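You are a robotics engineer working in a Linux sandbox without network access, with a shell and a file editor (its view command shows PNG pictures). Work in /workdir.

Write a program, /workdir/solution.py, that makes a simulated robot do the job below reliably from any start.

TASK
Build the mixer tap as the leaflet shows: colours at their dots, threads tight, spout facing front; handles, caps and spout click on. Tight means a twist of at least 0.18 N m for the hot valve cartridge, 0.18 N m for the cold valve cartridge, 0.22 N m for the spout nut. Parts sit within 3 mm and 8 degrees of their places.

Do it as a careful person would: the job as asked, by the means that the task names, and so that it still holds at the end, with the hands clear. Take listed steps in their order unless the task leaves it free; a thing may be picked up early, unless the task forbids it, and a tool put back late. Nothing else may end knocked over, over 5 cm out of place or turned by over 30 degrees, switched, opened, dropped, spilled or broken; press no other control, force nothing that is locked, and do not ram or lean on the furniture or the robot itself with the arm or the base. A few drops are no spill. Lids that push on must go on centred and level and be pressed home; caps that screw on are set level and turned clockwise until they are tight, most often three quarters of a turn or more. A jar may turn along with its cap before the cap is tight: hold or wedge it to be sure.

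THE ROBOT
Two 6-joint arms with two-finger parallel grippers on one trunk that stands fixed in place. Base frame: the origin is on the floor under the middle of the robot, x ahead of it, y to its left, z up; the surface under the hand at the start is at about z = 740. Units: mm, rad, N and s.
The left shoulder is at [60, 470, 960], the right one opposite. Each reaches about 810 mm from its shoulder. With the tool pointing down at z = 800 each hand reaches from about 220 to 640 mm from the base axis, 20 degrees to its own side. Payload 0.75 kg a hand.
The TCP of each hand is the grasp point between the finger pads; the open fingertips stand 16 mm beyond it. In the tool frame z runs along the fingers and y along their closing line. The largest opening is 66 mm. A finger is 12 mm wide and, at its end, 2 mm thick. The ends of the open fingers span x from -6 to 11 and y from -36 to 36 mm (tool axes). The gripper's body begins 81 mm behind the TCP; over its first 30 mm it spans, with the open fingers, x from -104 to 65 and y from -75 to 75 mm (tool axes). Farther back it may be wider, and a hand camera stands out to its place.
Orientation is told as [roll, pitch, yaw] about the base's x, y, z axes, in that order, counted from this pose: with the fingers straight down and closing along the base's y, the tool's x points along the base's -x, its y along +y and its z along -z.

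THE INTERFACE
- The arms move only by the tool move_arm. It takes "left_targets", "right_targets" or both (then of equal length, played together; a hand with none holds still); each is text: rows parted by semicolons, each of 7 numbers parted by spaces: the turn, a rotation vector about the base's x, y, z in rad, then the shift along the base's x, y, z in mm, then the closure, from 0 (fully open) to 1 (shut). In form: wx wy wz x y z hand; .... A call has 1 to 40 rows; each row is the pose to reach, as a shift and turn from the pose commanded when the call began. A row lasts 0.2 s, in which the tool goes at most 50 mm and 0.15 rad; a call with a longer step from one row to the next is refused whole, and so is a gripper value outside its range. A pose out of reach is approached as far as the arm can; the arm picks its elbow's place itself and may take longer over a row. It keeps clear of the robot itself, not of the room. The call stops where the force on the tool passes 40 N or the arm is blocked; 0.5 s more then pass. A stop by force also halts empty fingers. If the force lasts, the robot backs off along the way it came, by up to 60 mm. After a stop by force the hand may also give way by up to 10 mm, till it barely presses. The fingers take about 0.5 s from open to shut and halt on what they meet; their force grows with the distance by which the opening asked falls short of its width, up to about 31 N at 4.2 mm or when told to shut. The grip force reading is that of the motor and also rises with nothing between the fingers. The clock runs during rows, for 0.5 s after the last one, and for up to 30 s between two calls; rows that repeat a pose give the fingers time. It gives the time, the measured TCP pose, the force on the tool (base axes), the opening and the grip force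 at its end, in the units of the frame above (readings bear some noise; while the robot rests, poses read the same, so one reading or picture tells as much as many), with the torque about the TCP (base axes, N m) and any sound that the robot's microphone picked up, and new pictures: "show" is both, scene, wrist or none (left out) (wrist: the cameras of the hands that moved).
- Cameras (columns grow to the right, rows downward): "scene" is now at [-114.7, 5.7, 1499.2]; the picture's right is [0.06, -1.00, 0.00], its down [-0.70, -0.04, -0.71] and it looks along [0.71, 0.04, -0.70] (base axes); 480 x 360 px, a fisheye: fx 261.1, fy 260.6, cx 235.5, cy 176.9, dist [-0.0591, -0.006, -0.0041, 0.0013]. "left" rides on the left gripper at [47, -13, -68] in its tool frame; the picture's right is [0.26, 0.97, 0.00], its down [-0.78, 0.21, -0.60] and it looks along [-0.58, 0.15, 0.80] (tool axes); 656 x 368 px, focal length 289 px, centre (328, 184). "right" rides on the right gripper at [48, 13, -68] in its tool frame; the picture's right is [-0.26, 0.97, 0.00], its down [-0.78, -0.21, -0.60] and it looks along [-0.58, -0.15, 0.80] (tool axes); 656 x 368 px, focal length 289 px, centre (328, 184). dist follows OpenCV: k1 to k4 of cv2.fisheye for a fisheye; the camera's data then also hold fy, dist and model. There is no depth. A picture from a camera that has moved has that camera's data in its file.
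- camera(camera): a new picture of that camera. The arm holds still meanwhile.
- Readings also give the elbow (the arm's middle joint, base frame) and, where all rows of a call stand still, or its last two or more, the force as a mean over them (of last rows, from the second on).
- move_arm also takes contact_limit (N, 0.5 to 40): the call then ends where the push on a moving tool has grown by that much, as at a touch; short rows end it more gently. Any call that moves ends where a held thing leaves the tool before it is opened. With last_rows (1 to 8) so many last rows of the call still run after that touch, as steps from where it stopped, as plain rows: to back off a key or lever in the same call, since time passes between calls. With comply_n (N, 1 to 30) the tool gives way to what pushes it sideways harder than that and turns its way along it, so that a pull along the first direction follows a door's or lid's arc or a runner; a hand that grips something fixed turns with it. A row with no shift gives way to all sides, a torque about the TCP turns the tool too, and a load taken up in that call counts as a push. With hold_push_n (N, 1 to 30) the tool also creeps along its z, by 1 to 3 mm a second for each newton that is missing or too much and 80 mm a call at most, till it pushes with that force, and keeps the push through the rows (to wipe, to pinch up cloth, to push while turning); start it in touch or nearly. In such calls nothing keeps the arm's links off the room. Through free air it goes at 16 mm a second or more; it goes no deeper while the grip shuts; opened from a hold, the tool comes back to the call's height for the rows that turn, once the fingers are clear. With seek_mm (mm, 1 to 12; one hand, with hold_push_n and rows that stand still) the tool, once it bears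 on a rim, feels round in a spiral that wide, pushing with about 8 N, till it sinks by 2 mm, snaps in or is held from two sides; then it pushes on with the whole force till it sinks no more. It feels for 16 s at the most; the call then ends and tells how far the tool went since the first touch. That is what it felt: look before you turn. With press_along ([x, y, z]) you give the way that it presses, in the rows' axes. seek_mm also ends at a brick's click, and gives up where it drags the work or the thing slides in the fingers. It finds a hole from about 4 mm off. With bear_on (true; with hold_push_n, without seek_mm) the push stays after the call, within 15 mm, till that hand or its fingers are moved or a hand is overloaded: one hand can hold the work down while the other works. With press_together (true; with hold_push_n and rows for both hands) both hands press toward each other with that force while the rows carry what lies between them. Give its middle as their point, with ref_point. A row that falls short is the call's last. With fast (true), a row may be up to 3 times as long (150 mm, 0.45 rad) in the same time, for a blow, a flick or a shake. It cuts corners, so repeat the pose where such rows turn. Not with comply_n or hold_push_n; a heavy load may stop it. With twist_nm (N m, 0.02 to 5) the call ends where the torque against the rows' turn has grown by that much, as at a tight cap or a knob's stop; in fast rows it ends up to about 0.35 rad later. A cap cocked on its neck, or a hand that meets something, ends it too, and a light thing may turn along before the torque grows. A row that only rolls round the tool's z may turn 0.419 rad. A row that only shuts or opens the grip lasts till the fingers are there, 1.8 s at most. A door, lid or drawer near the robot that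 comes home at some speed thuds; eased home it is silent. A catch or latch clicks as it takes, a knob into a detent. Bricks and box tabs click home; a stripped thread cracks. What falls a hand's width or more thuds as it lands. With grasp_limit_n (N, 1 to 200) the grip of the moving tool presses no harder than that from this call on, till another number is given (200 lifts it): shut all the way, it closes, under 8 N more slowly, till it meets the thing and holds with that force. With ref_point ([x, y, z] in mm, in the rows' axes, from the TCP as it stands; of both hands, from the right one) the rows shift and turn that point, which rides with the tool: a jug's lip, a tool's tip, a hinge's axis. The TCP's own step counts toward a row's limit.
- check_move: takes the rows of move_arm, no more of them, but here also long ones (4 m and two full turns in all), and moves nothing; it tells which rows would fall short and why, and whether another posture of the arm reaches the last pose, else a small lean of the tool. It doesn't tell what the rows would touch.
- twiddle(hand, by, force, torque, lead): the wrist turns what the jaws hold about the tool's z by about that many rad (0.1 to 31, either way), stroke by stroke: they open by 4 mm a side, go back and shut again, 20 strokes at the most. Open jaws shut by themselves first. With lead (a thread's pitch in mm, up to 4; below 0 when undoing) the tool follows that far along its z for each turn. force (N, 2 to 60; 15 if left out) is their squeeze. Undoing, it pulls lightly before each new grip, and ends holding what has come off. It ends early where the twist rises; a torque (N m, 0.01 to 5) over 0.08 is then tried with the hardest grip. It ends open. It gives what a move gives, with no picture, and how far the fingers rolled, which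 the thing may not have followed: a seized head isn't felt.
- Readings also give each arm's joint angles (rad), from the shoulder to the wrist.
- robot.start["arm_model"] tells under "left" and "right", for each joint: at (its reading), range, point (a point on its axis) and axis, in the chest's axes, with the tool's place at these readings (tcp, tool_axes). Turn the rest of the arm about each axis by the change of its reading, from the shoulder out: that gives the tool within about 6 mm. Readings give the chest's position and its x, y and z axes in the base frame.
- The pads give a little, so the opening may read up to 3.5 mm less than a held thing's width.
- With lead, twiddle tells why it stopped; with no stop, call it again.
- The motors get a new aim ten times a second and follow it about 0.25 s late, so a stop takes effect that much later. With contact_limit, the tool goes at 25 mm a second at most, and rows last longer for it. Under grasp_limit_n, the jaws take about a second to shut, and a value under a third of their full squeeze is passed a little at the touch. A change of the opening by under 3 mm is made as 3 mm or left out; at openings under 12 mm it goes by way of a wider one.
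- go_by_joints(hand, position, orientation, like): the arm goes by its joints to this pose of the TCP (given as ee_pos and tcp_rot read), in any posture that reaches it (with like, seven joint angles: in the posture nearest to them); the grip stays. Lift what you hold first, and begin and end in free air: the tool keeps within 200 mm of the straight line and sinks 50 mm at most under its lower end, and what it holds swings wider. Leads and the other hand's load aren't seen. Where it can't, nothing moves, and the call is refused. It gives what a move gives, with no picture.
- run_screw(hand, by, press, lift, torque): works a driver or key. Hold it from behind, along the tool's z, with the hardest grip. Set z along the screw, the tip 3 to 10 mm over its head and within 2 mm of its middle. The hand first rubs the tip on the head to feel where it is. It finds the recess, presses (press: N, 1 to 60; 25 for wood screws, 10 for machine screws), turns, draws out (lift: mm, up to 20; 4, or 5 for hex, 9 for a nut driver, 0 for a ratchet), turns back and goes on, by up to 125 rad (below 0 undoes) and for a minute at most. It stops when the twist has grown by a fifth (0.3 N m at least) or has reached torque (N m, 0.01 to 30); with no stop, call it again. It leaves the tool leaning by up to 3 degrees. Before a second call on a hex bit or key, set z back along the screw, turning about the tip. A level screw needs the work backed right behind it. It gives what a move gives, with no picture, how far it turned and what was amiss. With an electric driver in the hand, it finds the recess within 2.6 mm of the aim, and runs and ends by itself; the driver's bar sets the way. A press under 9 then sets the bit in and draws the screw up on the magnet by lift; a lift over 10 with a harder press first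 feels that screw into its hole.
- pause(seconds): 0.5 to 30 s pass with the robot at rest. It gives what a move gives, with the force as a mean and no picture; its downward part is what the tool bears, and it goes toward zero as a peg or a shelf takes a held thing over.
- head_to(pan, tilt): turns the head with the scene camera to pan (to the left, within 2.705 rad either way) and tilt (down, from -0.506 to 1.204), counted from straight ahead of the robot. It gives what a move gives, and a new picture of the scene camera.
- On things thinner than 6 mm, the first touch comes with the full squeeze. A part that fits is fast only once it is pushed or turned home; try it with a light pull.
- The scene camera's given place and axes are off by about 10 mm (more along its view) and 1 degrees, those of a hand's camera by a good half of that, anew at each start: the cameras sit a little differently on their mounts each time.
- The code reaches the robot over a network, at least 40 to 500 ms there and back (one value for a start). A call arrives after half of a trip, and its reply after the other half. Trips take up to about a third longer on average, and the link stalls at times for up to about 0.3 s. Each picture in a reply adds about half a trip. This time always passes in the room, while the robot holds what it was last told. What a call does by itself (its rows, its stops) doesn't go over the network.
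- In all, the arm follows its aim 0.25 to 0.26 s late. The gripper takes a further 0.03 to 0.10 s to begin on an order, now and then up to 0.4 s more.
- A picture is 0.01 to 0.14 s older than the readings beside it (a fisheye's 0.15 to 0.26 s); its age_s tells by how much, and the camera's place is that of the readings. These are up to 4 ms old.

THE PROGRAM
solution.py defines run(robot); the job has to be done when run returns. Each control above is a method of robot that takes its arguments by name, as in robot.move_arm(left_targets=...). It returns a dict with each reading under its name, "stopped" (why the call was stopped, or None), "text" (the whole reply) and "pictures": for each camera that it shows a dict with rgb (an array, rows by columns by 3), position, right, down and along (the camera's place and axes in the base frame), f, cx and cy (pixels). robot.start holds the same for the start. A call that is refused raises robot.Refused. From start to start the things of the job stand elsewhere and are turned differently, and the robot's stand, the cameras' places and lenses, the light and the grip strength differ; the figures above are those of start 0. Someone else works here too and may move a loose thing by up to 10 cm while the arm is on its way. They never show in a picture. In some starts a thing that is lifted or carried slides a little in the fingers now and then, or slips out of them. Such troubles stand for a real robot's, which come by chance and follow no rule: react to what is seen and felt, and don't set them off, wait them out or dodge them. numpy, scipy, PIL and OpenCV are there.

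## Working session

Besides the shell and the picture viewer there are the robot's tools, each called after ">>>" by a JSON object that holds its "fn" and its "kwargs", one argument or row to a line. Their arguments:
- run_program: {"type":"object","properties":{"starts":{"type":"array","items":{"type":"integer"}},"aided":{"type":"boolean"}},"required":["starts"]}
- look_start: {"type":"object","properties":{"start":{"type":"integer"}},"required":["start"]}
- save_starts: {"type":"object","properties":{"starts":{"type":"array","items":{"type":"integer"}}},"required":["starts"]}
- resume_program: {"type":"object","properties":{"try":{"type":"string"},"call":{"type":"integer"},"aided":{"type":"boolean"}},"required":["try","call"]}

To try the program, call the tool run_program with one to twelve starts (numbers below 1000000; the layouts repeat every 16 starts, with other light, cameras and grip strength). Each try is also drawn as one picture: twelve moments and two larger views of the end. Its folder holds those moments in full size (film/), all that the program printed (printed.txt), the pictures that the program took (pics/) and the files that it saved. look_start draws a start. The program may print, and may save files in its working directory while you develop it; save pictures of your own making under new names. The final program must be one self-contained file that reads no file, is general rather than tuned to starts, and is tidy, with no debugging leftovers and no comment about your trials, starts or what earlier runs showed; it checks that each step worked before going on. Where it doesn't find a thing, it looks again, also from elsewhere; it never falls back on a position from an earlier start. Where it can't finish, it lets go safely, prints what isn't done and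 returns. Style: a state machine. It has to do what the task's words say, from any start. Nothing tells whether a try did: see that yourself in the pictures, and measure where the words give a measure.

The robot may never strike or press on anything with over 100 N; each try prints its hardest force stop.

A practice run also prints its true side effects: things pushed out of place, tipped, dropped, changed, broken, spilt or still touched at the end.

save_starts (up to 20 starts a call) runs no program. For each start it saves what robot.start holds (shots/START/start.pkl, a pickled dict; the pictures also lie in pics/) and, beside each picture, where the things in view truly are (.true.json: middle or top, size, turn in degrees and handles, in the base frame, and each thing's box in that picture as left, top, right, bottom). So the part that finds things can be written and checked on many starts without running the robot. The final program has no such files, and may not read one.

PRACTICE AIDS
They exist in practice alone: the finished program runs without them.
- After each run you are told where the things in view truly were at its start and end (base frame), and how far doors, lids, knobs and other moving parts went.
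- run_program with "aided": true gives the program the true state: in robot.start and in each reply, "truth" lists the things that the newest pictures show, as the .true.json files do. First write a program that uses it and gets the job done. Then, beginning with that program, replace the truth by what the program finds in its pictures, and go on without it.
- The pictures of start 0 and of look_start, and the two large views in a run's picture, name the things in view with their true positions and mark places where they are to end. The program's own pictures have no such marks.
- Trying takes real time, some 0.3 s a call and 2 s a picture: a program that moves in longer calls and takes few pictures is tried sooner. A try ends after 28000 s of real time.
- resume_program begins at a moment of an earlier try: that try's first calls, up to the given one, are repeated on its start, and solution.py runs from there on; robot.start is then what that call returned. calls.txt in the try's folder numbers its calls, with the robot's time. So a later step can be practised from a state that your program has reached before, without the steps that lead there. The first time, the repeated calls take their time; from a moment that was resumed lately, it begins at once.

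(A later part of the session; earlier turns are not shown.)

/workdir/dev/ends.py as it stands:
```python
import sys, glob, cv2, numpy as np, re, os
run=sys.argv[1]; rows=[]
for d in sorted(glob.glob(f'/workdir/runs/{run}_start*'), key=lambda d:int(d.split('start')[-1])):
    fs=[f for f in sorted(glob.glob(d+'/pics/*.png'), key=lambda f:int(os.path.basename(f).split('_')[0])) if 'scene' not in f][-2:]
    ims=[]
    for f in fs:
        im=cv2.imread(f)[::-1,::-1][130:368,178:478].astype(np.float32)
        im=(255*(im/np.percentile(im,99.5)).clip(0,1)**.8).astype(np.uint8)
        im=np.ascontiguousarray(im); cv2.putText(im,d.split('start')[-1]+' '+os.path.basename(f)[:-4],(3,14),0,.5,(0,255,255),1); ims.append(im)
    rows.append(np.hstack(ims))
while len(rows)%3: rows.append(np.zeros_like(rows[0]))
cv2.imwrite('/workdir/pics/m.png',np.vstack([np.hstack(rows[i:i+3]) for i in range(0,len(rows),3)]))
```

View /workdir/pics/m.png

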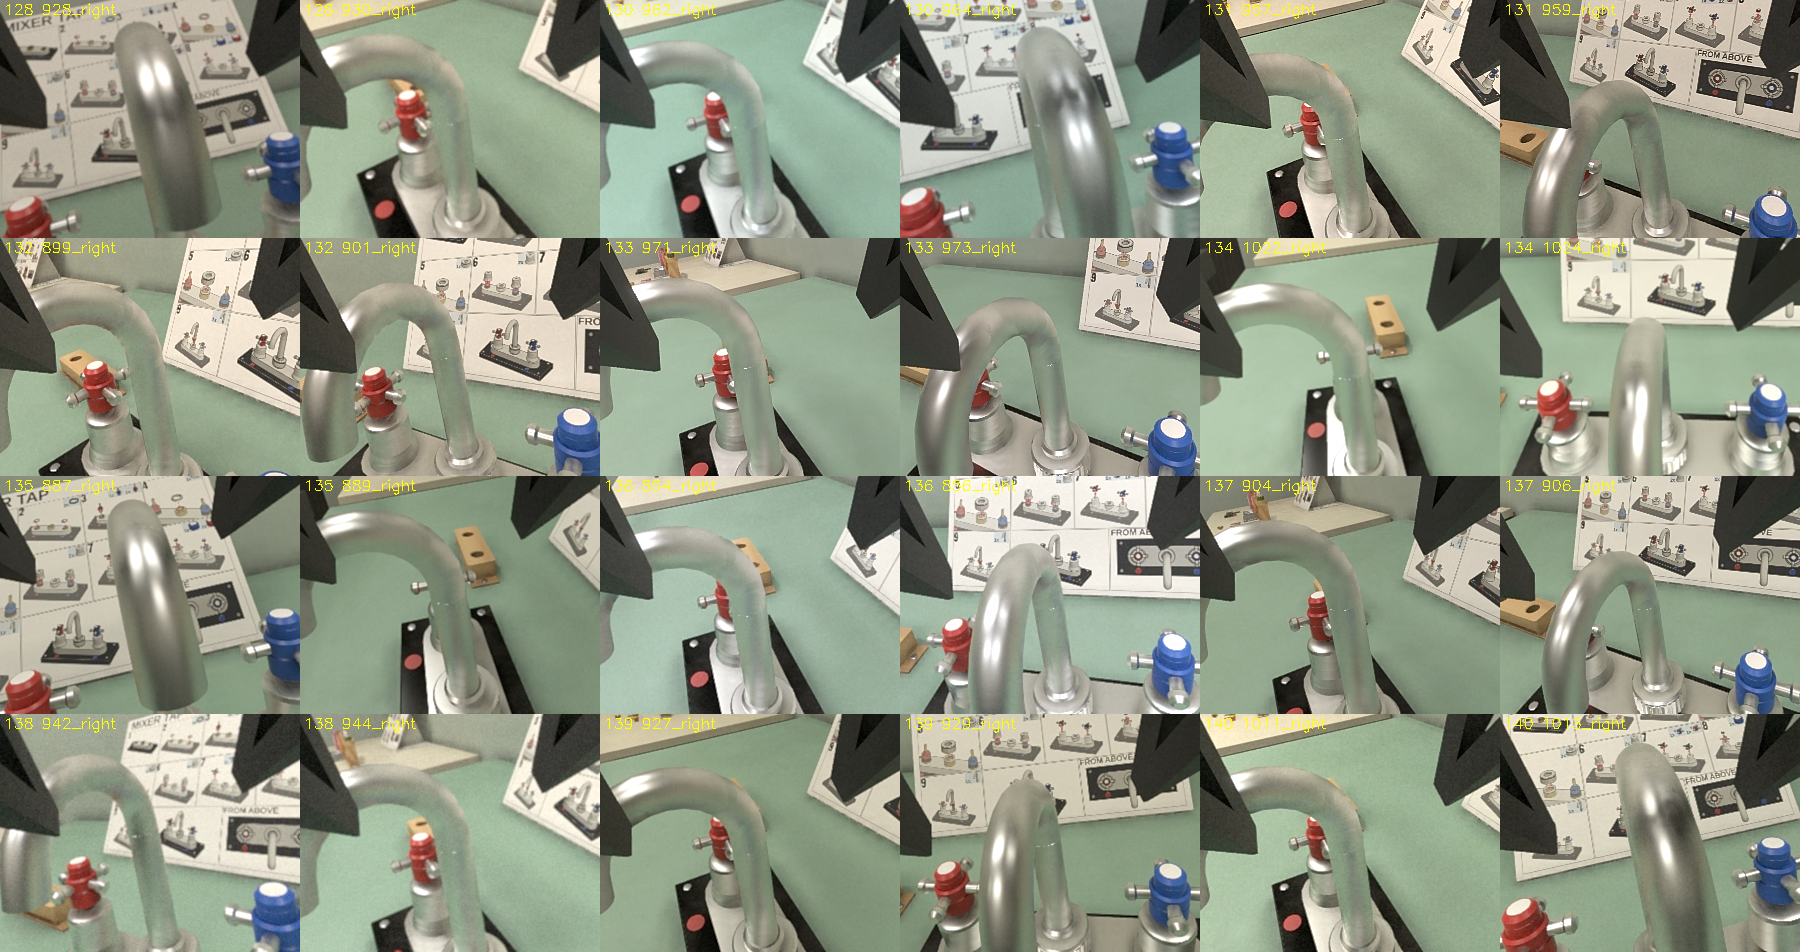

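```bash
cd /workdir; cat src/10_geometry.py src/30_models.py; python3 dev/final.py; python3 -m pyflakes solution.py 2>&1 | head; grep -n -i "start [0-9]\|trial\|debug\|truth\|open(\|pickle\|sleep" solution.py
```

```text
"""Builds the mixer tap with two arms, guided by the hand cameras.

Lengths are in mm, angles in rad, and poses are 4 x 4 matrices in the base frame.
"""
import copy
from collections import namedtuple
from enum import Enum
from itertools import product

import cv2
import numpy as np
from scipy.spatial.transform import Rotation

# ---------------------------------------------------------------- geometry

DEG = np.pi / 180
TABLE = 740.0
UP = np.array([0.0, 0.0, 1.0])
FINGERS_DOWN = np.diag([-1.0, 1.0, -1.0])
inv = np.linalg.inv
norm = np.linalg.norm


def ry(a):
    c, s = np.cos(a), np.sin(a)
    return np.array([[c, 0, s], [0, 1, 0], [-s, 0, c]])


def rz(a):
    c, s = np.cos(a), np.sin(a)
    return np.array([[c, -s, 0], [s, c, 0], [0, 0, 1]])


def turn_of(rotation):
    return Rotation.from_matrix(rotation[:3, :3]).as_rotvec()


def turn_by(vector):
    return cv2.Rodrigues(np.array(vector, float))[0]


def wrap(angle, period=2 * np.pi):
    return (angle + period / 2) % period - period / 2


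def bearing(vector):
    return np.arctan2(vector[1], vector[0])


def pose(position=(0, 0, 0), rotation=np.eye(3)):
    result = np.eye(4)
    result[:3, :3], result[:3, 3] = rotation, position
    return result


def apply(frame, points):
    return np.asarray(points) @ frame[:3, :3].T + frame[:3, 3]


def upright(place):
    return place[2, 2] > .9


def level(place):
    return abs(place[2, 2]) > .9


def raised(frame, height):
    return pose(UP * height) @ frame


def displacement(twist, pivot):
    """The motion that turns by twist[:3] about the pivot and shifts it by twist[3:]."""
    rotation = turn_by(twist[:3])
    return pose(pivot + twist[3:] - rotation @ pivot, rotation)


def twist_of(motion, pivot):
    return np.r_[turn_of(motion), apply(motion, pivot) - pivot]


def spread(degrees, millimetres):
    """The covariance of a twist with these standard deviations."""
    return np.diag(np.r_[np.ones(3) * degrees * DEG, np.ones(3) * millimetres] ** 2)


def attitude(heading, lean):
    """The tool's axes when the camera faces the heading and the fingers lean that way."""
    return rz(heading) @ ry(-lean) @ FINGERS_DOWN


# ---------------------------------------------------------------- kinematics

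UPPER_ARM, FOREARM, HAND, ELBOW_OFFSET = 305.84, 300.04, 199.73, 0.19597
LONGEST = 600.0
JOINT_LOW = np.array([-2.9, -1.7, 0.1, -2.9, 0.2, -3.0])
JOINT_HIGH = np.array([2.9, 1.22, 3.0, 2.9, 2.15, 3.0])
JOINT_MARGIN = np.array([.06, .02, .06, .06, .06, .06])


def shoulder(sign):
    return np.array([60.0, 470.0 * sign, 960.0])


def forward(q, sign):
    waist, upper, fore = rz(-sign * q[0]), q[1] + ELBOW_OFFSET, q[1] + q[2]
    wrist = waist @ [UPPER_ARM * np.sin(upper) + FOREARM * np.sin(fore), 0,
                     UPPER_ARM * np.cos(upper) + FOREARM * np.cos(fore)]
    axes = waist @ ry(fore) @ rz(-sign * q[3]) @ ry(q[4]) @ rz(-sign * q[5])
    return pose(shoulder(sign) + wrist + HAND * axes[:, 2], axes)


def forearm(q, sign):
    """Points along the underside of the forearm, in the tool's frame."""
    towards_elbow = (rz(sign * q[5]) @ ry(-q[4]) @ rz(sign * q[3])) @ -UP
    return np.outer(np.arange(30, FOREARM, 20), towards_elbow) - HAND * UP - 45 * forward(q, sign)[2, :3]


def inverse(tool, sign):
    """The joint angles for a tool pose; beyond its reach the arm is stretched towards it."""
    wrist = tool[:3, 3] - HAND * tool[:3, 2] - shoulder(sign)
    length = np.clip(norm(wrist), 50, LONGEST)
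    azimuth, slope = bearing(wrist), np.arctan2(norm(wrist[:2]), wrist[2])
    upper = slope - np.arccos((UPPER_ARM ** 2 + length ** 2 - FOREARM ** 2) / (2 * UPPER_ARM * length))
    fore = slope + np.arccos((FOREARM ** 2 + length ** 2 - UPPER_ARM ** 2) / (2 * FOREARM * length))
    rest = (rz(azimuth) @ ry(fore)).T @ tool[:3, :3]
    return np.array([-sign * azimuth, upper - ELBOW_OFFSET, fore - upper + ELBOW_OFFSET,
                     -sign * bearing(rest[:, 2]), np.arccos(np.clip(rest[2, 2], -1, 1)),
                     -sign * np.arctan2(rest[2, 1], -rest[2, 0])])


def slopes(function, at, pivot, step=1e-4):
    """The twist about the pivot that each argument of a pose-valued function gives."""
    back = inv(function(at))
    return np.array([twist_of(function(at + d) @ back, pivot) for d in step * np.eye(len(at))]).T / step


# ---------------------------------------------------------------- the things and the gripper

# A box with upright rounded edges, for keeping clear of: a cylinder if its half sizes are nil.
Solid = namedtuple('Solid', 'radius low high half_x half_y x y', defaults=(0, 0, 0, 0))

# A part is held at this height on its axis, that far above the fingers' lowest corner, and keeps a share of its width.
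Grip = namedtuple('Grip', 'height depth width force squash', defaults=(200, 1.0))

ROUND = 36

PORT, PLATE_TOP, DECK_TOP, FLANGE_TOP, BOSS_TOP = 76.0, 18.4, 41.2, 46.7, 57.5
DOT_X = -41.9
SPOUT_IN_STAND = pose([1.0, 0, 13.0], ry(-2 * DEG))


def circle(radius, z, x=0.0, y=0.0, count=40):
    angles = np.arange(count) * 2 * np.pi / count
    return np.c_[x + radius * np.cos(angles), y + radius * np.sin(angles), np.full(count, z)]


def lathe(look, *profile, x=0.0, y=0.0, weight=1.0, count=40):
    return Shape(np.vstack([circle(radius, z, x, y, count) for radius, z in profile]), look, weight)


def prism(look, corners, *heights, weight=1.0):
    corners = np.array(corners, float)
    parts = np.arange(10)[:, None, None] / 10
    rim = (corners * (1 - parts) + np.roll(corners, -1, 0) * parts).reshape(-1, 2)
    return Shape(np.vstack([np.c_[rim, np.full(len(rim), z)] for z in heights]), look, weight)


def rectangle(x0, x1, y0, y1):
    return [(x0, y0), (x1, y0), (x1, y1), (x0, y1)]


def moved(shapes, frame):
    return [shape._replace(points=apply(frame, shape.points)) for shape in shapes]


def shell(solid):
    """A solid as a shape that only hides."""
    rim = circle(solid.radius + 1e-3, 0, count=16)[:, :2] @ rz(np.pi / 16)[:2, :2]
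    rim += np.sign(rim) * [solid.half_x, solid.half_y] + [solid.x, solid.y]
    return Shape(np.vstack([np.c_[rim, np.full(16, z)] for z in (solid.low, solid.high)]), 'dark', 0)


class Kind:
    """A kind of thing. Its symmetry counts the turns about its axis that leave it as it was.

    Its tilts are the angles in degrees from the upright at which its axis can rest on the table, the usual one first.
    """

    def __init__(self, hue, shapes, solids, symmetry=1, grip=None, tilts=(0, 90, 180)):
        self.hue, self.shapes, self.solids = hue, shapes, solids
        self.symmetry, self.grip, self.tilts = symmetry, grip, tilts
        self.shells = [shell(solid) for solid in solids]
        self.corners = np.vstack([shape.points for shape in self.shells])
        self.middle = UP * (grip.height if grip else 20)
        self.opening = grip.width + 10 if grip else None
        self.extent = norm(self.corners - self.middle, axis=1).max()


def body():
    angles = np.arange(-4, 5) * np.pi / 8
    end = np.c_[28.16 * np.sin(angles), 76.36 + 28.16 * np.cos(angles)]
    deck = np.vstack([end, -end])
    shapes = [prism('dark', rectangle(-54.5, 49.2, -134.2, 134.2), 0, PLATE_TOP),
              *(lathe('light', (4.4, 20.7), x=x, y=y) for x in (DOT_X, 37.0) for y in (-121.8, 121.8)),
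              *(lathe('dot', (8.2, 19.4), x=DOT_X, y=y) for y in (PORT, -PORT)),
              prism('dark', deck, PLATE_TOP, DECK_TOP, weight=0), prism('deck', deck, DECK_TOP)]
    solids = [Solid(0, 0, PLATE_TOP + 2, 52, 134.2, -2.6), Solid(28.2, 0, DECK_TOP, 0, PORT)]
    for y, radius, top, collar in (PORT, 14.45, FLANGE_TOP, 11), (-PORT, 14.45, FLANGE_TOP, 11), (0, 16.76, BOSS_TOP, 11.7):
        shapes += [lathe('brass', (radius, DECK_TOP), (radius, top - .7), (radius - .7, top), y=y),
                   lathe('brass', (collar, top), (collar, top + 2.1), (collar - .6, top + 2.7), y=y)]
        solids.append(Solid(radius, 0, top, y=y))
    return Kind(None, shapes, solids)


def holder(length, foot, height, *holes):
    shapes = [prism('wood', rectangle(-20.3, 20.3, -foot, foot), 0, 1.8),
              prism('wood', rectangle(-20.3, 20.3, -length, length), 1.8, height),
              *(lathe('hole', (9.64, height), y=y) for y in holes)]
    return Kind(None, shapes, [Solid(0, 0, 4, 20.3, foot), Solid(0, 0, height, 20.3, length)])


def cartridge(colour):
    shapes = [lathe('brass', (6.8, 0), (8.68, 1.8), (8.68, 15.75)), lathe(colour, (13.17, 15.75), (13.17, 29.3)),
              lathe(colour, (8.83, 29.3), (8.83, 35.7), (6.5, 37.8)), lathe('brass', (3.86, 37.8), (3.86, 60.5), (3.1, 61.3))]
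    solids = [Solid(13.25, 15.7, 29.3), Solid(8.8, 0, 37.8), Solid(3.9, 37.8, 61.3)]
    return Kind(colour, shapes, solids, ROUND, Grip(23, 4, 26.5), (90, 0))


def handle(colour):
    spoke = [lathe('chrome', (4, 13), (4, 21.8), weight=.3, count=16),
             lathe('chrome', (5.6, 21.8), (5.6, 25.7), (3.2, 28), weight=.3, count=16)]
    shapes = [lathe(colour, (12.3, 0), (12.45, 21.8), (10.5, 23.9)), lathe('hole', (4.1, 0)),
              lathe('not ' + colour, (4.9, 27.3), (3.7, 28.7))]
    for quarter in range(4):
        shapes += moved(spoke, pose(16.4 * UP, rz(quarter * np.pi / 2) @ ry(np.pi / 2)))
    solids = [Solid(12.5, 0, 24.6), Solid(5, 24.6, 29), Solid(5, 12, 22, 23, 0), Solid(5, 12, 22, 0, 23)]
    return Kind(colour, shapes, solids, 4, Grip(19.5, 4.5, 25), (0, 57, 157))


def cap(colour):
    shapes = [lathe(colour, (9.36, 0), (9.36, 8.8), (7.9, 10.8)), lathe('white', (6.3, 11.2)), lathe('hole', (5, 0))]
    return Kind(colour, shapes, [Solid(9.4, 0, 11.2)], ROUND, Grip(5, 3, 18.8))


def spout():
    bend, neck, angles = 40.5, 112.5, np.linspace(0, np.pi, 17)
    rings = [circle(10.15, 30, count=24), *(circle(10.15, 0, bend, count=24) @ ry(a) + [-bend, 0, neck] for a in angles),
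             circle(10.15, 106, -2 * bend, count=24)]
    shapes = [lathe('chrome', (13.2, 27), (13.2, 28.4), (11, 30), weight=2),
              *(Shape(np.vstack(pair), 'chrome', .5) for pair in zip(rings, rings[1:]))]
    solids = [Solid(10, 0, neck), Solid(13.5, 25, 30)]
    solids += [Solid(10, z - 8, z + 9, x=x) for x, _, z in (ring.mean(0) for ring in rings[3::2])]
    return Kind('pale', shapes, solids, 1, Grip(95, 7, 20.2), (91.3,))


KINDS = {
    'body': body(), 'block': holder(63.5, 76, 26.5, -35, 35), 'stand': holder(26.8, 43.3, 38.6), 'spout': spout(),
    'uncharted': Kind(None, [], [Solid(0, 0, 185, 300, 600)]),
    'trunk': Kind(None, [], [Solid(0, 0, 849, 191, 560), Solid(110, 0, 1000, x=60, y=470), Solid(110, 0, 1000, x=60, y=-470)]),
    'leaflet': Kind(None, [], [Solid(0, 0, 290, 10, 220, 10)]),
    'seal': Kind('dark', [lathe('dark', (14.25, 0), (14.75, .5), (14.75, 6.2), (14.25, 6.7))],
                 [Solid(14.8, 0, 6.5)], ROUND, Grip(3.8, 2.5, 29.6, 10, .535), (0, 90)),
    'gland ring': Kind('pale', [lathe('light', (16.85, 0), (16.85, 5.65), weight=.5), lathe('white', (16.8, 5.65)),
                                lathe('grey', (12.4, 5.65))],
                       [Solid(16.8, 0, 5.7)], ROUND, Grip(3.6, 2.3, 33.5, 10), (0, 90)),
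    'nut': Kind('pale', [lathe('chrome', (21.95, 0), (21.95, 19), (20.5, 20.4), weight=.5), lathe('steel', (20.5, 20.4)),
                         lathe('chrome', (11.25, 20.4), weight=.5), lathe('hole', (9.7, 18.8)), lathe('grey', (18, 0))],
                [Solid(22, 0, 20.4)], ROUND, Grip(13, 5, 44, 24)),
    'shroud': Kind('pale', [lathe('chrome', (21.9, 0), (21.9, 2.7), (18.4, 13.1), weight=.4),
                            lathe('chrome', (18.4, 13.1), (18.4, 35), (17.35, 37.4), weight=.6),
                            lathe('steel', (17.35, 37.4), (4.8, 38.9)), lathe('hole', (4.8, 38.9), weight=2),
                            lathe('hole', (17.3, 0))],
                   [Solid(22, 0, 12), Solid(18.5, 12, 38.5)], ROUND, Grip(26, 6, 36.8, 25), (0, 96, 180)),
    **{f'{colour} {make.__name__}': make(colour) for colour in ('red', 'blue') for make in (cartridge, handle, cap)},
}


def finger_points(lengths):
    """The corners of a finger's three-cornered sections, that far back from its tip."""
    tip = np.array([[-1.5, 0, 16], [8.4, 0, 16], [8.4, 1.6, 16]])
    taper = np.array([[-.349, .0925, -1], [.2025, .0925, -1], [.2025, .435, -1]])
    return tip + np.multiply.outer(lengths, taper)


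def finger_shapes(width, length=40):
    points = np.vstack([*finger_points(np.linspace(0, length, 16)), [-1.5, 1.6, 16]]) + [0, width / 2, 0]
    return [Shape(points * [1, side, 1], 'dark') for side in (1, -1)]


def finger_roots(width):
    return [prism('dark', rectangle(-18, 22, side * (width / 2 - 1), side * (width / 2 + 25)), -24, -20)
            for side in (1, -1)]


def crate(*spans):
    """Points on the faces of a box."""
    grid = np.stack(np.meshgrid(*(np.linspace(a, b, 2 + abs(b - a) // 17) for a, b in spans)), -1).reshape(-1, 3)
    return grid[((grid == grid.min(0)) | (grid == grid.max(0))).any(1)]


def finger_bulk():
    """Points on the four-sided wedge that a finger needs room for."""
    lengths = np.r_[0:24:4, 24:98:9]
    sections = finger_points(lengths)
    corners = sections[:, 0] + sections[:, 2] - sections[:, 1] + np.outer(lengths.clip(0, 16), [-.07, .07, 0])
    sections = np.concatenate([sections, corners[:, None]], 1)
    return np.vstack([*sections, *(sections + np.roll(sections, 1, 1)) / 2])


FINGER = finger_bulk()
HOUSING = np.vstack([crate((-32, 32), (-75, 75), (-111, -81)), crate((36, 66), (-32, 32), (-105, -55)),
                     crate((-104, -36), (-22, 22), (-150, -95)),
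                     *(circle(42, z, count=12) for z in range(-130, -231, -20))])


def fingers(opening):
    finger = FINGER + [0, opening / 2, 0]
    return np.vstack([finger, finger * [1, -1, 1]])


def pad_point(axes, depth):
    """The middle of the finger pad where it is that far above its lowest corner, in the tool's frame."""
    rim = finger_points([0, 20])[[0, 0, 1, 1, 0], [0, 1, 1, 0, 0]] * [1, 0, 1]
    height = rim @ axes[2]
    height -= height[:2].min() + depth
    cuts = np.flatnonzero(np.diff(height > 0))
    return np.mean([rim[k] + (rim[k + 1] - rim[k]) * height[k] / (height[k] - height[k + 1]) for k in cuts], 0)


class Thing:
    """Something on the table, and where it is believed to be."""

    def __init__(self, name, place):
        self.name, self.kind, self.place = name, KINDS[name], place
        self.fitted = self.handy = False

    @property
    def middle(self):
        return apply(self.place, self.kind.middle)

    @property
    def on_table(self):
        return self.middle[2] < TABLE + 35

    def shapes(self, camera, doubt=False):
        """Its shapes where it is. Of a part, the farthest come first, and last the flat ones that face the camera."""
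        shapes, lens = self.kind.shapes, inv(camera @ self.place)[:3, 3]
        if self.kind.grip:
            flat = [(shape, shape.points[0, 2]) for shape in shapes if not np.ptp(shape.points[:, 2])]
            shapes = sorted((shape for shape in shapes if np.ptp(shape.points[:, 2])),
                            key=lambda shape: -norm(shape.points.mean(0) - lens))
            shapes += [shape for shape, z in flat if (lens[2] > z) == (z > 0)]
            doubt = doubt or self.kind.hue == 'pale' and not level(self.place)
        return [shape._replace(doubt=doubt) for shape in moved(shapes, self.place)]

    def shells(self):
        return moved(self.kind.shells, self.place)

    def distance(self, points):
        """How far each point lies outside the thing."""
        radius, low, high, half_x, half_y, x, y = np.array(self.kind.solids, float).T[:, :, None]
        local = ((points - self.place[:3, 3]) @ self.place[:3, :3]).T
        along, across = np.abs(local[0] - x) - half_x, np.abs(local[1] - y) - half_y
        aside = np.hypot(along.clip(0), across.clip(0)) + np.maximum(along, across).clip(max=0) - radius
        above = np.maximum(low - local[2], local[2] - high)
        return (np.hypot(aside.clip(0), above.clip(0)) + np.maximum(aside, above).clip(max=0)).min(0)
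used once: ['begin', 'carry', 'choose', 'fetch', 'finish', 'inspect', 'lay_down', 'nudge', 'recover', 'survey']
1889 lines; longest 127 over 120: 22
python3.13: No module named pyflakes
378:    trials = []
393:            trials.append((score.max(), turn, scale, steps[column], steps[row]))
395:    for _, turn, scale, *slide in sorted(trials, reverse=True):
```

```bash
cd /workdir; cp solution.py dev/final_ctx12.py; md5sum solution.py
```

```text
18e0cb61e2c3da6d3b3224f678150e0b  solution.py
```

>>> {"fn": "run_program", "kwargs": {
  "starts": [141,142,143,144,145,146,147,148,149,150,151,152]
}}

```text
start 141: the program ran to its end; ended at 1828 s after 1028 calls; force stops 0; side effects: none; picture: runs/080_start141/film.png
truly, at the start (base frame, mm): valve seal middle [505.0, -176.0, 743.0], turned -157.0 degrees; chrome shroud middle [365.0, 98.0, 759.0], turned -44.0 degrees; chrome shroud middle [474.0, -280.0, 759.0], turned 16.0 degrees; nylon gland ring middle [648.0, 129.0, 743.0], turned 132.0 degrees; spout nut middle [663.0, -112.0, 750.0], turned -142.0 degrees; swan neck spout middle [589.0, -310.0, 835.0], turned -90.0 degrees; hot valve cartridge middle [472.0, 369.0, 753.0], turned -176.0 degrees; cold valve cartridge middle [427.0, 195.0, 753.0], turned 95.0 degrees; hot cross handle middle [598.0, 405.0, 755.0], turned -8.0 degrees; cold cross handle middle [355.0, -95.0, 755.0], turned 118.0 degrees; cold index cap middle [681.0, -241.0, 746.0], turned 48.0 degrees
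truly, at the end (base frame, mm): chrome shroud middle [540.0, 76.0, 801.0], turned 25.0 degrees; chrome shroud middle [539.0, -76.0, 801.0], turned 116.0 degrees; nylon gland ring middle [540.0, 0.0, 801.0], turned 140.0 degrees; spout nut middle [540.0, 0.0, 798.0], turned 178.0 degrees; swan neck spout middle [501.0, -1.0, 865.0], turned -88.0 degrees; hot cross handle middle [540.0, 76.0, 841.0], turned 0.0 degrees; cold cross handle middle [540.0, -76.0, 841.0], turned -180.0 degrees; hot index cap middle [540.0, 76.0, 856.0], turned 24.0 degrees; cold index cap middle [540.0, -76.0, 856.0], turned 149.0 degrees
SCREW: the right hand did not get to its place

start 142: the program ran to its end; ended at 1872 s after 979 calls; force stops 0; side effects: none; picture: runs/080_start142/film.png
truly, at the start (base frame, mm): valve seal middle [400.0, 0.0, 743.0], turned 89.0 degrees; chrome shroud middle [610.0, -65.0, 759.0], turned -65.0 degrees; valve seal middle [570.0, -323.0, 743.0], turned 57.0 degrees; chrome shroud middle [579.0, -237.0, 759.0], turned -39.0 degrees; nylon gland ring middle [488.0, 150.0, 743.0], turned 107.0 degrees; spout nut middle [307.0, -151.0, 750.0], turned -124.0 degrees; swan neck spout middle [539.0, -460.0, 835.0], turned -90.0 degrees; hot valve cartridge middle [294.0, 51.0, 753.0], turned 46.0 degrees; cold valve cartridge middle [586.0, 15.0, 753.0], turned 168.0 degrees; hot cross handle middle [356.0, 258.0, 755.0], turned -152.0 degrees; cold cross handle middle [283.0, -244.0, 755.0], turned -36.0 degrees; hot index cap middle [366.0, -182.0, 746.0], turned 108.0 degrees; cold index cap middle [472.0, -392.0, 746.0], turned 178.0 degrees
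truly, at the end (base frame, mm): chrome shroud middle [490.0, -226.0, 801.0], turned -156.0 degrees; chrome shroud middle [491.0, -73.0, 801.0], turned -38.0 degrees; spout nut middle [490.0, -150.0, 798.0], turned -156.0 degrees; swan neck spout middle [451.0, -151.0, 865.0], turned -89.0 degrees; hot cross handle middle [490.0, -74.0, 841.0], turned -180.0 degrees; cold cross handle middle [490.0, -226.0, 841.0], turned 0.0 degrees; hot index cap middle [490.0, -74.0, 856.0], turned 27.0 degrees
LAY_DOWN: the left arm was stopped: stopped in row 7 (left hand): the held thing left the tool; the commanded pose is now the measured one
FETCH: the nut is not where it was
FETCH: the blue handle is not where it was

start 143: the program ran to its end; ended at 1916 s after 956 calls; force stops 0; side effects: none; picture: runs/080_start143/film.png
truly, at the start (base frame, mm): valve seal middle [378.0, 36.0, 743.0], turned 108.0 degrees; chrome shroud middle [298.0, 95.0, 759.0], turned 149.0 degrees; chrome shroud middle [391.0, -33.0, 759.0], turned -132.0 degrees; nylon gland ring middle [570.0, -210.0, 743.0], turned 58.0 degrees; spout nut middle [585.0, -118.0, 750.0], turned -178.0 degrees; swan neck spout middle [539.0, -310.0, 835.0], turned -90.0 degrees; hot valve cartridge middle [307.0, 248.0, 753.0], turned -75.0 degrees; cold valve cartridge middle [574.0, 36.0, 753.0], turned -152.0 degrees; hot cross handle middle [611.0, 197.0, 755.0], turned 134.0 degrees; cold cross handle middle [322.0, -141.0, 755.0], turned 75.0 degrees; hot index cap middle [598.0, 277.0, 746.0], turned -13.0 degrees; cold index cap middle [637.0, -226.0, 746.0], turned -115.0 degrees
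truly, at the end (base frame, mm): chrome shroud middle [489.0, 76.0, 801.0], turned 116.0 degrees; chrome shroud middle [491.0, -75.0, 801.0], turned -143.0 degrees; spout nut middle [490.0, 0.0, 798.0], turned 164.0 degrees; swan neck spout middle [451.0, -1.0, 865.0], turned -89.0 degrees; hot cross handle middle [490.0, 76.0, 841.0], turned 90.0 degrees; cold cross handle middle [490.0, -76.0, 841.0], turned 0.0 degrees; hot index cap middle [490.0, 76.0, 856.0], turned -40.0 degrees; cold index cap middle [490.0, -76.0, 856.0], turned -37.0 degrees
INSERT: the blue cartridge does not go in
INSERT: the blue handle does not go in
FETCH: the red cap is not where it was

start 144: the program ran to its end; ended at 1624 s after 852 calls; force stops 0; side effects: none; picture: runs/080_start144/film.png
truly, at the start (base frame, mm): valve seal middle [314.0, 230.0, 743.0], turned -159.0 degrees; chrome shroud middle [598.0, 248.0, 759.0], turned -87.0 degrees; valve seal middle [335.0, 144.0, 743.0], turned 151.0 degrees; chrome shroud middle [291.0, -142.0, 759.0], turned -52.0 degrees; nylon gland ring middle [474.0, 325.0, 743.0], turned 135.0 degrees; spout nut middle [617.0, -309.0, 750.0], turned -172.0 degrees; swan neck spout middle [539.0, -210.0, 835.0], turned -90.0 degrees; hot valve cartridge middle [645.0, 377.0, 753.0], turned 123.0 degrees; cold valve cartridge middle [414.0, 149.0, 757.0], turned 141.0 degrees; hot cross handle middle [644.0, 101.0, 755.0], turned -165.0 degrees; cold cross handle middle [334.0, -47.0, 755.0], turned 126.0 degrees; cold index cap middle [370.0, 92.0, 746.0], turned -59.0 degrees
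truly, at the end (base frame, mm): chrome shroud middle [491.0, 175.0, 801.0], turned -96.0 degrees; chrome shroud middle [490.0, 23.0, 801.0], turned 107.0 degrees; spout nut middle [490.0, 100.0, 798.0], turned -139.0 degrees; swan neck spout middle [451.0, 99.0, 865.0], turned -89.0 degrees; hot cross handle middle [490.0, 176.0, 841.0], turned -88.0 degrees; cold cross handle middle [490.0, 24.0, 841.0], turned 90.0 degrees; cold index cap middle [490.0, 24.0, 856.0], turned 1.0 degrees
FETCH: the nut is not where it was

start 145: the program ran to its end; ended at 1849 s after 830 calls; force stops 0; side effects: none; picture: runs/080_start145/film.png
truly, at the start (base frame, mm): chrome shroud middle [371.0, -180.0, 759.0], turned 60.0 degrees; valve seal middle [345.0, -57.0, 743.0], turned -18.0 degrees; chrome shroud middle [626.0, -240.0, 759.0], turned -161.0 degrees; nylon gland ring middle [337.0, -379.0, 743.0], turned 126.0 degrees; spout nut middle [496.0, -343.0, 750.0], turned -104.0 degrees; swan neck spout middle [539.0, -460.0, 835.0], turned -90.0 degrees; hot valve cartridge middle [324.0, 174.0, 753.0], turned 149.0 degrees; cold valve cartridge middle [263.0, 84.0, 753.0], turned -32.0 degrees; hot cross handle middle [435.0, 252.0, 755.0], turned 9.0 degrees; cold cross handle middle [602.0, -363.0, 755.0], turned 38.0 degrees; cold index cap middle [669.0, -352.0, 746.0], turned 79.0 degrees
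truly, at the end (base frame, mm): chrome shroud middle [490.0, -74.0, 801.0], turned -19.0 degrees; chrome shroud middle [490.0, -226.0, 801.0], turned 170.0 degrees; spout nut middle [490.0, -150.0, 798.0], turned -105.0 degrees; swan neck spout middle [451.0, -151.0, 865.0], turned -89.0 degrees; hot cross handle middle [490.0, -74.0, 841.0], turned -90.0 degrees; cold cross handle middle [490.0, -226.0, 841.0], turned 0.0 degrees; hot index cap middle [490.0, -74.0, 856.0], turned -76.0 degrees
INSERT: the red cartridge does not go in

start 146: the program ran to its end; ended at 1713 s after 921 calls; force stops 0; side effects: none; picture: runs/080_start146/film.png
truly, at the start (base frame, mm): chrome shroud middle [647.0, 362.0, 759.0], turned -46.0 degrees; valve seal middle [426.0, -137.0, 743.0], turned 47.0 degrees; chrome shroud middle [369.0, -253.0, 759.0], turned 178.0 degrees; nylon gland ring middle [520.0, -179.0, 743.0], turned -3.0 degrees; spout nut middle [698.0, -201.0, 750.0], turned -91.0 degrees; swan neck spout middle [539.0, -260.0, 835.0], turned -90.0 degrees; hot valve cartridge middle [445.0, 434.0, 753.0], turned 127.0 degrees; cold valve cartridge middle [506.0, 208.0, 753.0], turned 150.0 degrees; hot cross handle middle [333.0, 200.0, 755.0], turned -49.0 degrees; cold cross handle middle [283.0, -227.0, 755.0], turned -32.0 degrees; hot index cap middle [590.0, 57.0, 746.0], turned -103.0 degrees; cold index cap middle [599.0, -54.0, 746.0], turned -41.0 degrees
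truly, at the end (base frame, mm): chrome shroud middle [490.0, 126.0, 801.0], turned -68.0 degrees; chrome shroud middle [490.0, -26.0, 801.0], turned 18.0 degrees; spout nut middle [490.0, 50.0, 798.0], turned -63.0 degrees; swan neck spout middle [451.0, 49.0, 865.0], turned -89.0 degrees; hot cross handle middle [490.0, 126.0, 841.0], turned 90.0 degrees; cold cross handle middle [490.0, -26.0, 841.0], turned -179.0 degrees; hot index cap middle [490.0, 126.0, 856.0], turned -117.0 degrees; cold index cap middle [490.0, -26.0, 856.0], turned -31.0 degrees
FETCH: the shroud is not where it was
INSERT: the red handle does not go in

start 147: the program ran to its end; ended at 2172 s after 959 calls; force stops 0; side effects: none; picture: runs/080_start147/film.png
truly, at the start (base frame, mm): valve seal middle [289.0, 185.0, 743.0], turned 174.0 degrees; chrome shroud middle [312.0, 5.0, 759.0], turned -98.0 degrees; valve seal middle [393.0, 41.0, 743.0], turned 17.0 degrees; chrome shroud middle [427.0, -182.0, 759.0], turned -141.0 degrees; nylon gland ring middle [419.0, 288.0, 743.0], turned -18.0 degrees; spout nut middle [367.0, 149.0, 750.0], turned -75.0 degrees; swan neck spout middle [539.0, -260.0, 835.0], turned -90.0 degrees; hot valve cartridge middle [595.0, 383.0, 753.0], turned 85.0 degrees; cold valve cartridge middle [577.0, 21.0, 753.0], turned 3.0 degrees; hot cross handle middle [624.0, 150.0, 755.0], turned -142.0 degrees; cold cross handle middle [287.0, -266.0, 755.0], turned -20.0 degrees; hot index cap middle [627.0, 225.0, 746.0], turned -112.0 degrees; cold index cap middle [527.0, -165.0, 746.0], turned 125.0 degrees
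truly, at the end (base frame, mm): chrome shroud middle [491.0, 126.0, 801.0], turned -79.0 degrees; chrome shroud middle [490.0, -26.0, 801.0], turned 28.0 degrees; spout nut middle [490.0, 50.0, 798.0], turned 119.0 degrees; swan neck spout middle [451.0, 50.0, 865.0], turned -90.0 degrees; hot cross handle middle [490.0, 126.0, 841.0], turned 180.0 degrees; cold cross handle middle [490.0, -26.0, 841.0], turned 180.0 degrees; hot index cap middle [490.0, 126.0, 856.0], turned -133.0 degrees; cold index cap middle [490.0, -26.0, 856.0], turned -144.0 degrees
INSERT: the right hand did not get to its place
CARRY: the tap's body was not seen

start 148: the program ran to its end; ended at 1711 s after 860 calls; force stops 0; side effects: none; picture: runs/080_start148/film.png
truly, at the start (base frame, mm): chrome shroud middle [427.0, 458.0, 759.0], turned 64.0 degrees; chrome shroud middle [441.0, -91.0, 759.0], turned 30.0 degrees; nylon gland ring middle [432.0, 334.0, 743.0], turned -37.0 degrees; spout nut middle [353.0, 205.0, 750.0], turned -152.0 degrees; swan neck spout middle [539.0, -160.0, 835.0], turned -90.0 degrees; hot valve cartridge middle [406.0, 89.0, 753.0], turned 13.0 degrees; cold valve cartridge middle [610.0, 436.0, 753.0], turned 131.0 degrees; hot cross handle middle [316.0, 438.0, 755.0], turned 5.0 degrees; cold cross handle middle [574.0, -44.0, 755.0], turned 0.0 degrees; cold index cap middle [369.0, 101.0, 746.0], turned 8.0 degrees
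truly, at the end (base frame, mm): chrome shroud middle [490.0, 226.0, 801.0], turned 44.0 degrees; chrome shroud middle [491.0, 74.0, 801.0], turned 9.0 degrees; spout nut middle [490.0, 150.0, 798.0], turned -168.0 degrees; swan neck spout middle [451.0, 150.0, 865.0], turned -90.0 degrees; hot cross handle middle [490.0, 226.0, 841.0], turned 0.0 degrees; cold cross handle middle [490.0, 74.0, 841.0], turned 0.0 degrees; cold index cap middle [490.0, 74.0, 856.0], turned 66.0 degrees
FETCH: the seal is not where it was
INSERT: the red cartridge does not go in

start 149: the program ran to its end; ended at 2087 s after 896 calls; force stops 0; side effects: none; picture: runs/080_start149/film.png
truly, at the start (base frame, mm): chrome shroud middle [367.0, 87.0, 759.0], turned -93.0 degrees; chrome shroud middle [462.0, -120.0, 759.0], turned -122.0 degrees; nylon gland ring middle [566.0, 31.0, 743.0], turned -162.0 degrees; spout nut middle [297.0, 71.0, 750.0], turned -52.0 degrees; swan neck spout middle [539.0, -210.0, 835.0], turned -90.0 degrees; hot valve cartridge middle [323.0, 330.0, 753.0], turned -32.0 degrees; cold valve cartridge middle [646.0, 146.0, 753.0], turned 145.0 degrees; hot cross handle middle [638.0, 375.0, 755.0], turned 45.0 degrees; cold cross handle middle [326.0, -154.0, 755.0], turned -151.0 degrees; hot index cap middle [529.0, 511.0, 746.0], turned 36.0 degrees; cold index cap middle [624.0, 75.0, 746.0], turned 43.0 degrees
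truly, at the end (base frame, mm): chrome shroud middle [490.0, 176.0, 801.0], turned -73.0 degrees; chrome shroud middle [490.0, 23.0, 801.0], turned -63.0 degrees; spout nut middle [490.0, 100.0, 798.0], turned -96.0 degrees; swan neck spout middle [451.0, 99.0, 865.0], turned -88.0 degrees; hot cross handle middle [490.0, 176.0, 841.0], turned 0.0 degrees; cold cross handle middle [490.0, 24.0, 841.0], turned 0.0 degrees; cold index cap middle [490.0, 24.0, 856.0], turned 1.0 degrees
FETCH: the red cartridge is not where it was
INSERT: the blue cartridge does not go in

start 150: the program ran to its end; ended at 1909 s after 948 calls; force stops 0; side effects: none; picture: runs/080_start150/film.png
truly, at the start (base frame, mm): valve seal middle [573.0, 165.0, 743.0], turned -28.0 degrees; chrome shroud middle [439.0, 282.0, 759.0], turned 96.0 degrees; valve seal middle [325.0, -18.0, 743.0], turned -123.0 degrees; chrome shroud middle [482.0, -199.0, 759.0], turned 45.0 degrees; nylon gland ring middle [368.0, 86.0, 743.0], turned -171.0 degrees; spout nut middle [645.0, 105.0, 750.0], turned 173.0 degrees; swan neck spout middle [539.0, -310.0, 835.0], turned -90.0 degrees; hot valve cartridge middle [308.0, 105.0, 753.0], turned -139.0 degrees; cold valve cartridge middle [372.0, 219.0, 753.0], turned 75.0 degrees; hot cross handle middle [666.0, 306.0, 755.0], turned 137.0 degrees; cold cross handle middle [287.0, -253.0, 755.0], turned 136.0 degrees; hot index cap middle [589.0, -6.0, 746.0], turned -49.0 degrees; cold index cap middle [623.0, -420.0, 746.0], turned 91.0 degrees
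truly, at the end (base frame, mm): chrome shroud middle [490.0, 76.0, 801.0], turned 156.0 degrees; chrome shroud middle [490.0, -76.0, 801.0], turned 65.0 degrees; spout nut middle [490.0, 0.0, 798.0], turned 145.0 degrees; swan neck spout middle [451.0, 0.0, 865.0], turned -89.0 degrees; hot cross handle middle [490.0, 76.0, 841.0], turned 89.0 degrees; cold cross handle middle [490.0, -76.0, 841.0], turned 0.0 degrees; hot index cap middle [490.0, 76.0, 856.0], turned -170.0 degrees; cold index cap middle [490.0, -76.0, 856.0], turned 132.0 degrees

start 151: the program ran to its end; ended at 1636 s after 863 calls; force stops 0; side effects: none; picture: runs/080_start151/film.png
truly, at the start (base frame, mm): chrome shroud middle [549.0, 184.0, 759.0], turned 38.0 degrees; valve seal middle [351.0, -116.0, 743.0], turned 22.0 degrees; chrome shroud middle [511.0, -94.0, 759.0], turned 134.0 degrees; nylon gland ring middle [572.0, 37.0, 743.0], turned -131.0 degrees; spout nut middle [587.0, -137.0, 750.0], turned 96.0 degrees; swan neck spout middle [489.0, -260.0, 835.0], turned -90.0 degrees; hot valve cartridge middle [319.0, 97.0, 753.0], turned 3.0 degrees; cold valve cartridge middle [298.0, 259.0, 753.0], turned -9.0 degrees; hot cross handle middle [282.0, 388.0, 755.0], turned 84.0 degrees; cold cross handle middle [425.0, -155.0, 755.0], turned 180.0 degrees; cold index cap middle [393.0, -232.0, 746.0], turned -34.0 degrees
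truly, at the end (base frame, mm): chrome shroud middle [441.0, 126.0, 801.0], turned 29.0 degrees; chrome shroud middle [440.0, -25.0, 801.0], turned -175.0 degrees; spout nut middle [440.0, 50.0, 798.0], turned 96.0 degrees; swan neck spout middle [401.0, 49.0, 865.0], turned -89.0 degrees; hot cross handle middle [440.0, 126.0, 841.0], turned 0.0 degrees; cold cross handle middle [440.0, -26.0, 841.0], turned -90.0 degrees; hot index cap middle [440.0, 126.0, 856.0], turned 132.0 degrees; cold index cap middle [440.0, -26.0, 856.0], turned 96.0 degrees
INSERT: the blue cartridge does not go in

start 152: the program ran to its end; ended at 1790 s after 803 calls; force stops 0; side effects: none; picture: runs/080_start152/film.png
truly, at the start (base frame, mm): valve seal middle [584.0, 195.0, 743.0], turned -36.0 degrees; chrome shroud middle [242.0, 140.0, 759.0], turned 46.0 degrees; valve seal middle [430.0, -160.0, 743.0], turned 127.0 degrees; chrome shroud middle [298.0, -33.0, 759.0], turned -75.0 degrees; nylon gland ring middle [256.0, -98.0, 743.0], turned 71.0 degrees; spout nut middle [558.0, 5.0, 750.0], turned -59.0 degrees; swan neck spout middle [489.0, -210.0, 835.0], turned -90.0 degrees; hot valve cartridge middle [323.0, 76.0, 753.0], turned 7.0 degrees; cold valve cartridge middle [579.0, 116.0, 753.0], turned -58.0 degrees; hot cross handle middle [391.0, 322.0, 755.0], turned 90.0 degrees; cold cross handle middle [443.0, -322.0, 755.0], turned 47.0 degrees; hot index cap middle [247.0, 363.0, 746.0], turned -152.0 degrees; cold index cap middle [356.0, 234.0, 746.0], turned 159.0 degrees
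truly, at the end (base frame, mm): chrome shroud middle [440.0, 25.0, 801.0], turned -164.0 degrees; chrome shroud middle [440.0, 176.0, 801.0], turned -55.0 degrees; spout nut middle [440.0, 100.0, 798.0], turned 13.0 degrees; swan neck spout middle [401.0, 99.0, 865.0], turned -89.0 degrees; hot cross handle middle [440.0, 176.0, 841.0], turned 90.0 degrees; cold cross handle middle [440.0, 24.0, 841.0], turned 0.0 degrees; cold index cap middle [440.0, 24.0, 856.0], turned 97.0 degrees
FETCH: the shroud is not where it was
```

```bash
cd /workdir; python3 dev/ends.py 080; ls runs/080_start141 runs/080_start141/film; head -c 1500 runs/080_start141/calls.txt; echo; grep -c . runs/080_start141/calls.txt; cat runs/080_start141/printed.txt | head; cat dev/tight.py | head -30
```

```text
runs/080_start141:
calls.txt
film
film.png
pics
printed.txt
solution.py

runs/080_start141/film:
00_0s.png
01_55s.png
02_111s.png
03_169s.png
04_272s.png
05_421s.png
06_642s.png
07_841s.png
08_1042s.png
09_1217s.png
10_1504s.png
11_1828s.png
1 3.1 s go_by_joints
2 5.9 s go_by_joints
3 7.2 s head_to
4 15.2 s move_arm
5 15.3 s camera
6 15.4 s camera
7 18.9 s move_arm
8 19.0 s camera
9 19.1 s camera
10 20.3 s camera
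11 22.4 s move_arm
12 22.5 s camera
13 24.6 s move_arm
14 24.6 s camera
15 31.5 s move_arm
16 38.3 s move_arm
17 38.4 s camera
18 38.5 s camera
19 41.3 s move_arm
20 41.4 s camera
21 41.5 s camera
22 42.7 s camera
23 46.5 s move_arm
24 46.5 s camera
25 49.2 s move_arm
26 49.3 s camera
27 54.8 s move_arm
28 54.9 s camera
29 62.0 s move_arm
30 63.1 s head_to
31 69.9 s move_arm
32 70.0 s camera
33 73.4 s move_arm
34 73.4 s camera
35 78.0 s move_arm
36 78.0 s camera
37 81.8 s move_arm
38 81.8 s camera
39 84.4 s move_arm
40 84.4 s camera
41 94.5 s move_arm
42 95.5 s move_arm
43 103.5 s move_arm
44 103.6 s camera
45 108.2 s move_arm
46 108.3 s camera
47 110.5 s move_arm
48 110.6 s camera
49 125.0 s move_arm
50 125.1 s camera
51 126.9 s move_arm
52 128.1 s move_arm
53 129.3 s move_arm
54 130.2 s move_arm
55 133.0 s move_arm
56 134.4 s move_arm
57 142.3 s move_arm
58 142.4 s camera
59 143.4 s move_arm
60 144.6 s move_arm
61 146.0 s move_arm
62 146.1 s camera
63 147.3 s move_arm
64 148.3 s move_arm
65 149.4 s move_arm
66 151.0 s move_arm
67 152.2 s move_arm
68 154.1 s move_arm
69 159.8 s move_arm
70 159.8 s camera
71 163.4 s move_arm
72 163.4 s camera
73 167.1 s move_arm
74 167.2 s camera
75 168.6 s move_arm
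76 170.0 s move_arm
77 171.0 s move_arm
78 173.8 s move_arm
79 175.1 s move_arm
80 178.5 s move_arm
81 178
1028
SCREW: the right hand did not get to its place
import sys,glob,re,pickle,numpy as np
run=sys.argv[1]
for d in sorted(glob.glob(f'/workdir/runs/{run}_start*')):
    txt=open(d+'/out.txt',errors='ignore').read()
    L={e['n']:e for e in pickle.load(open(d+'/log.pkl','rb'))}
    out=[]
    for m in re.finditer(r'\[(\d+)\] t=\d+ SCREW ([a-z ]+)\n(.*?)\[(\d+)\] t=\d+ (INSPECT|RECOVER)',txt,re.S):
        a,b=int(m[1]),int(m[4]); vals=re.sub(r'\[\d+\] stroke z\S+','',' '.join(l for l in m[3].split('\n') if 'stroke' in l))
        vals=re.sub(r'\(z[^)]*\)','',vals).split()
        side='left' if any('left_targets' in L[n]['kw'] for n in range(b-5,b)) else 'right'
        tq=[round(L[n]['d'][side+'_torque'][2]*100) for n in range(b-8,b-1) if side+'_torque' in L[n]['d']]
        out.append(f"{m[2][:4]}{'!' if m[5]!='INSPECT' else ''} {' '.join(vals[-4:])} | Tz max {max(tq)}")
    print(d[-2:],' ; '.join(out))
```

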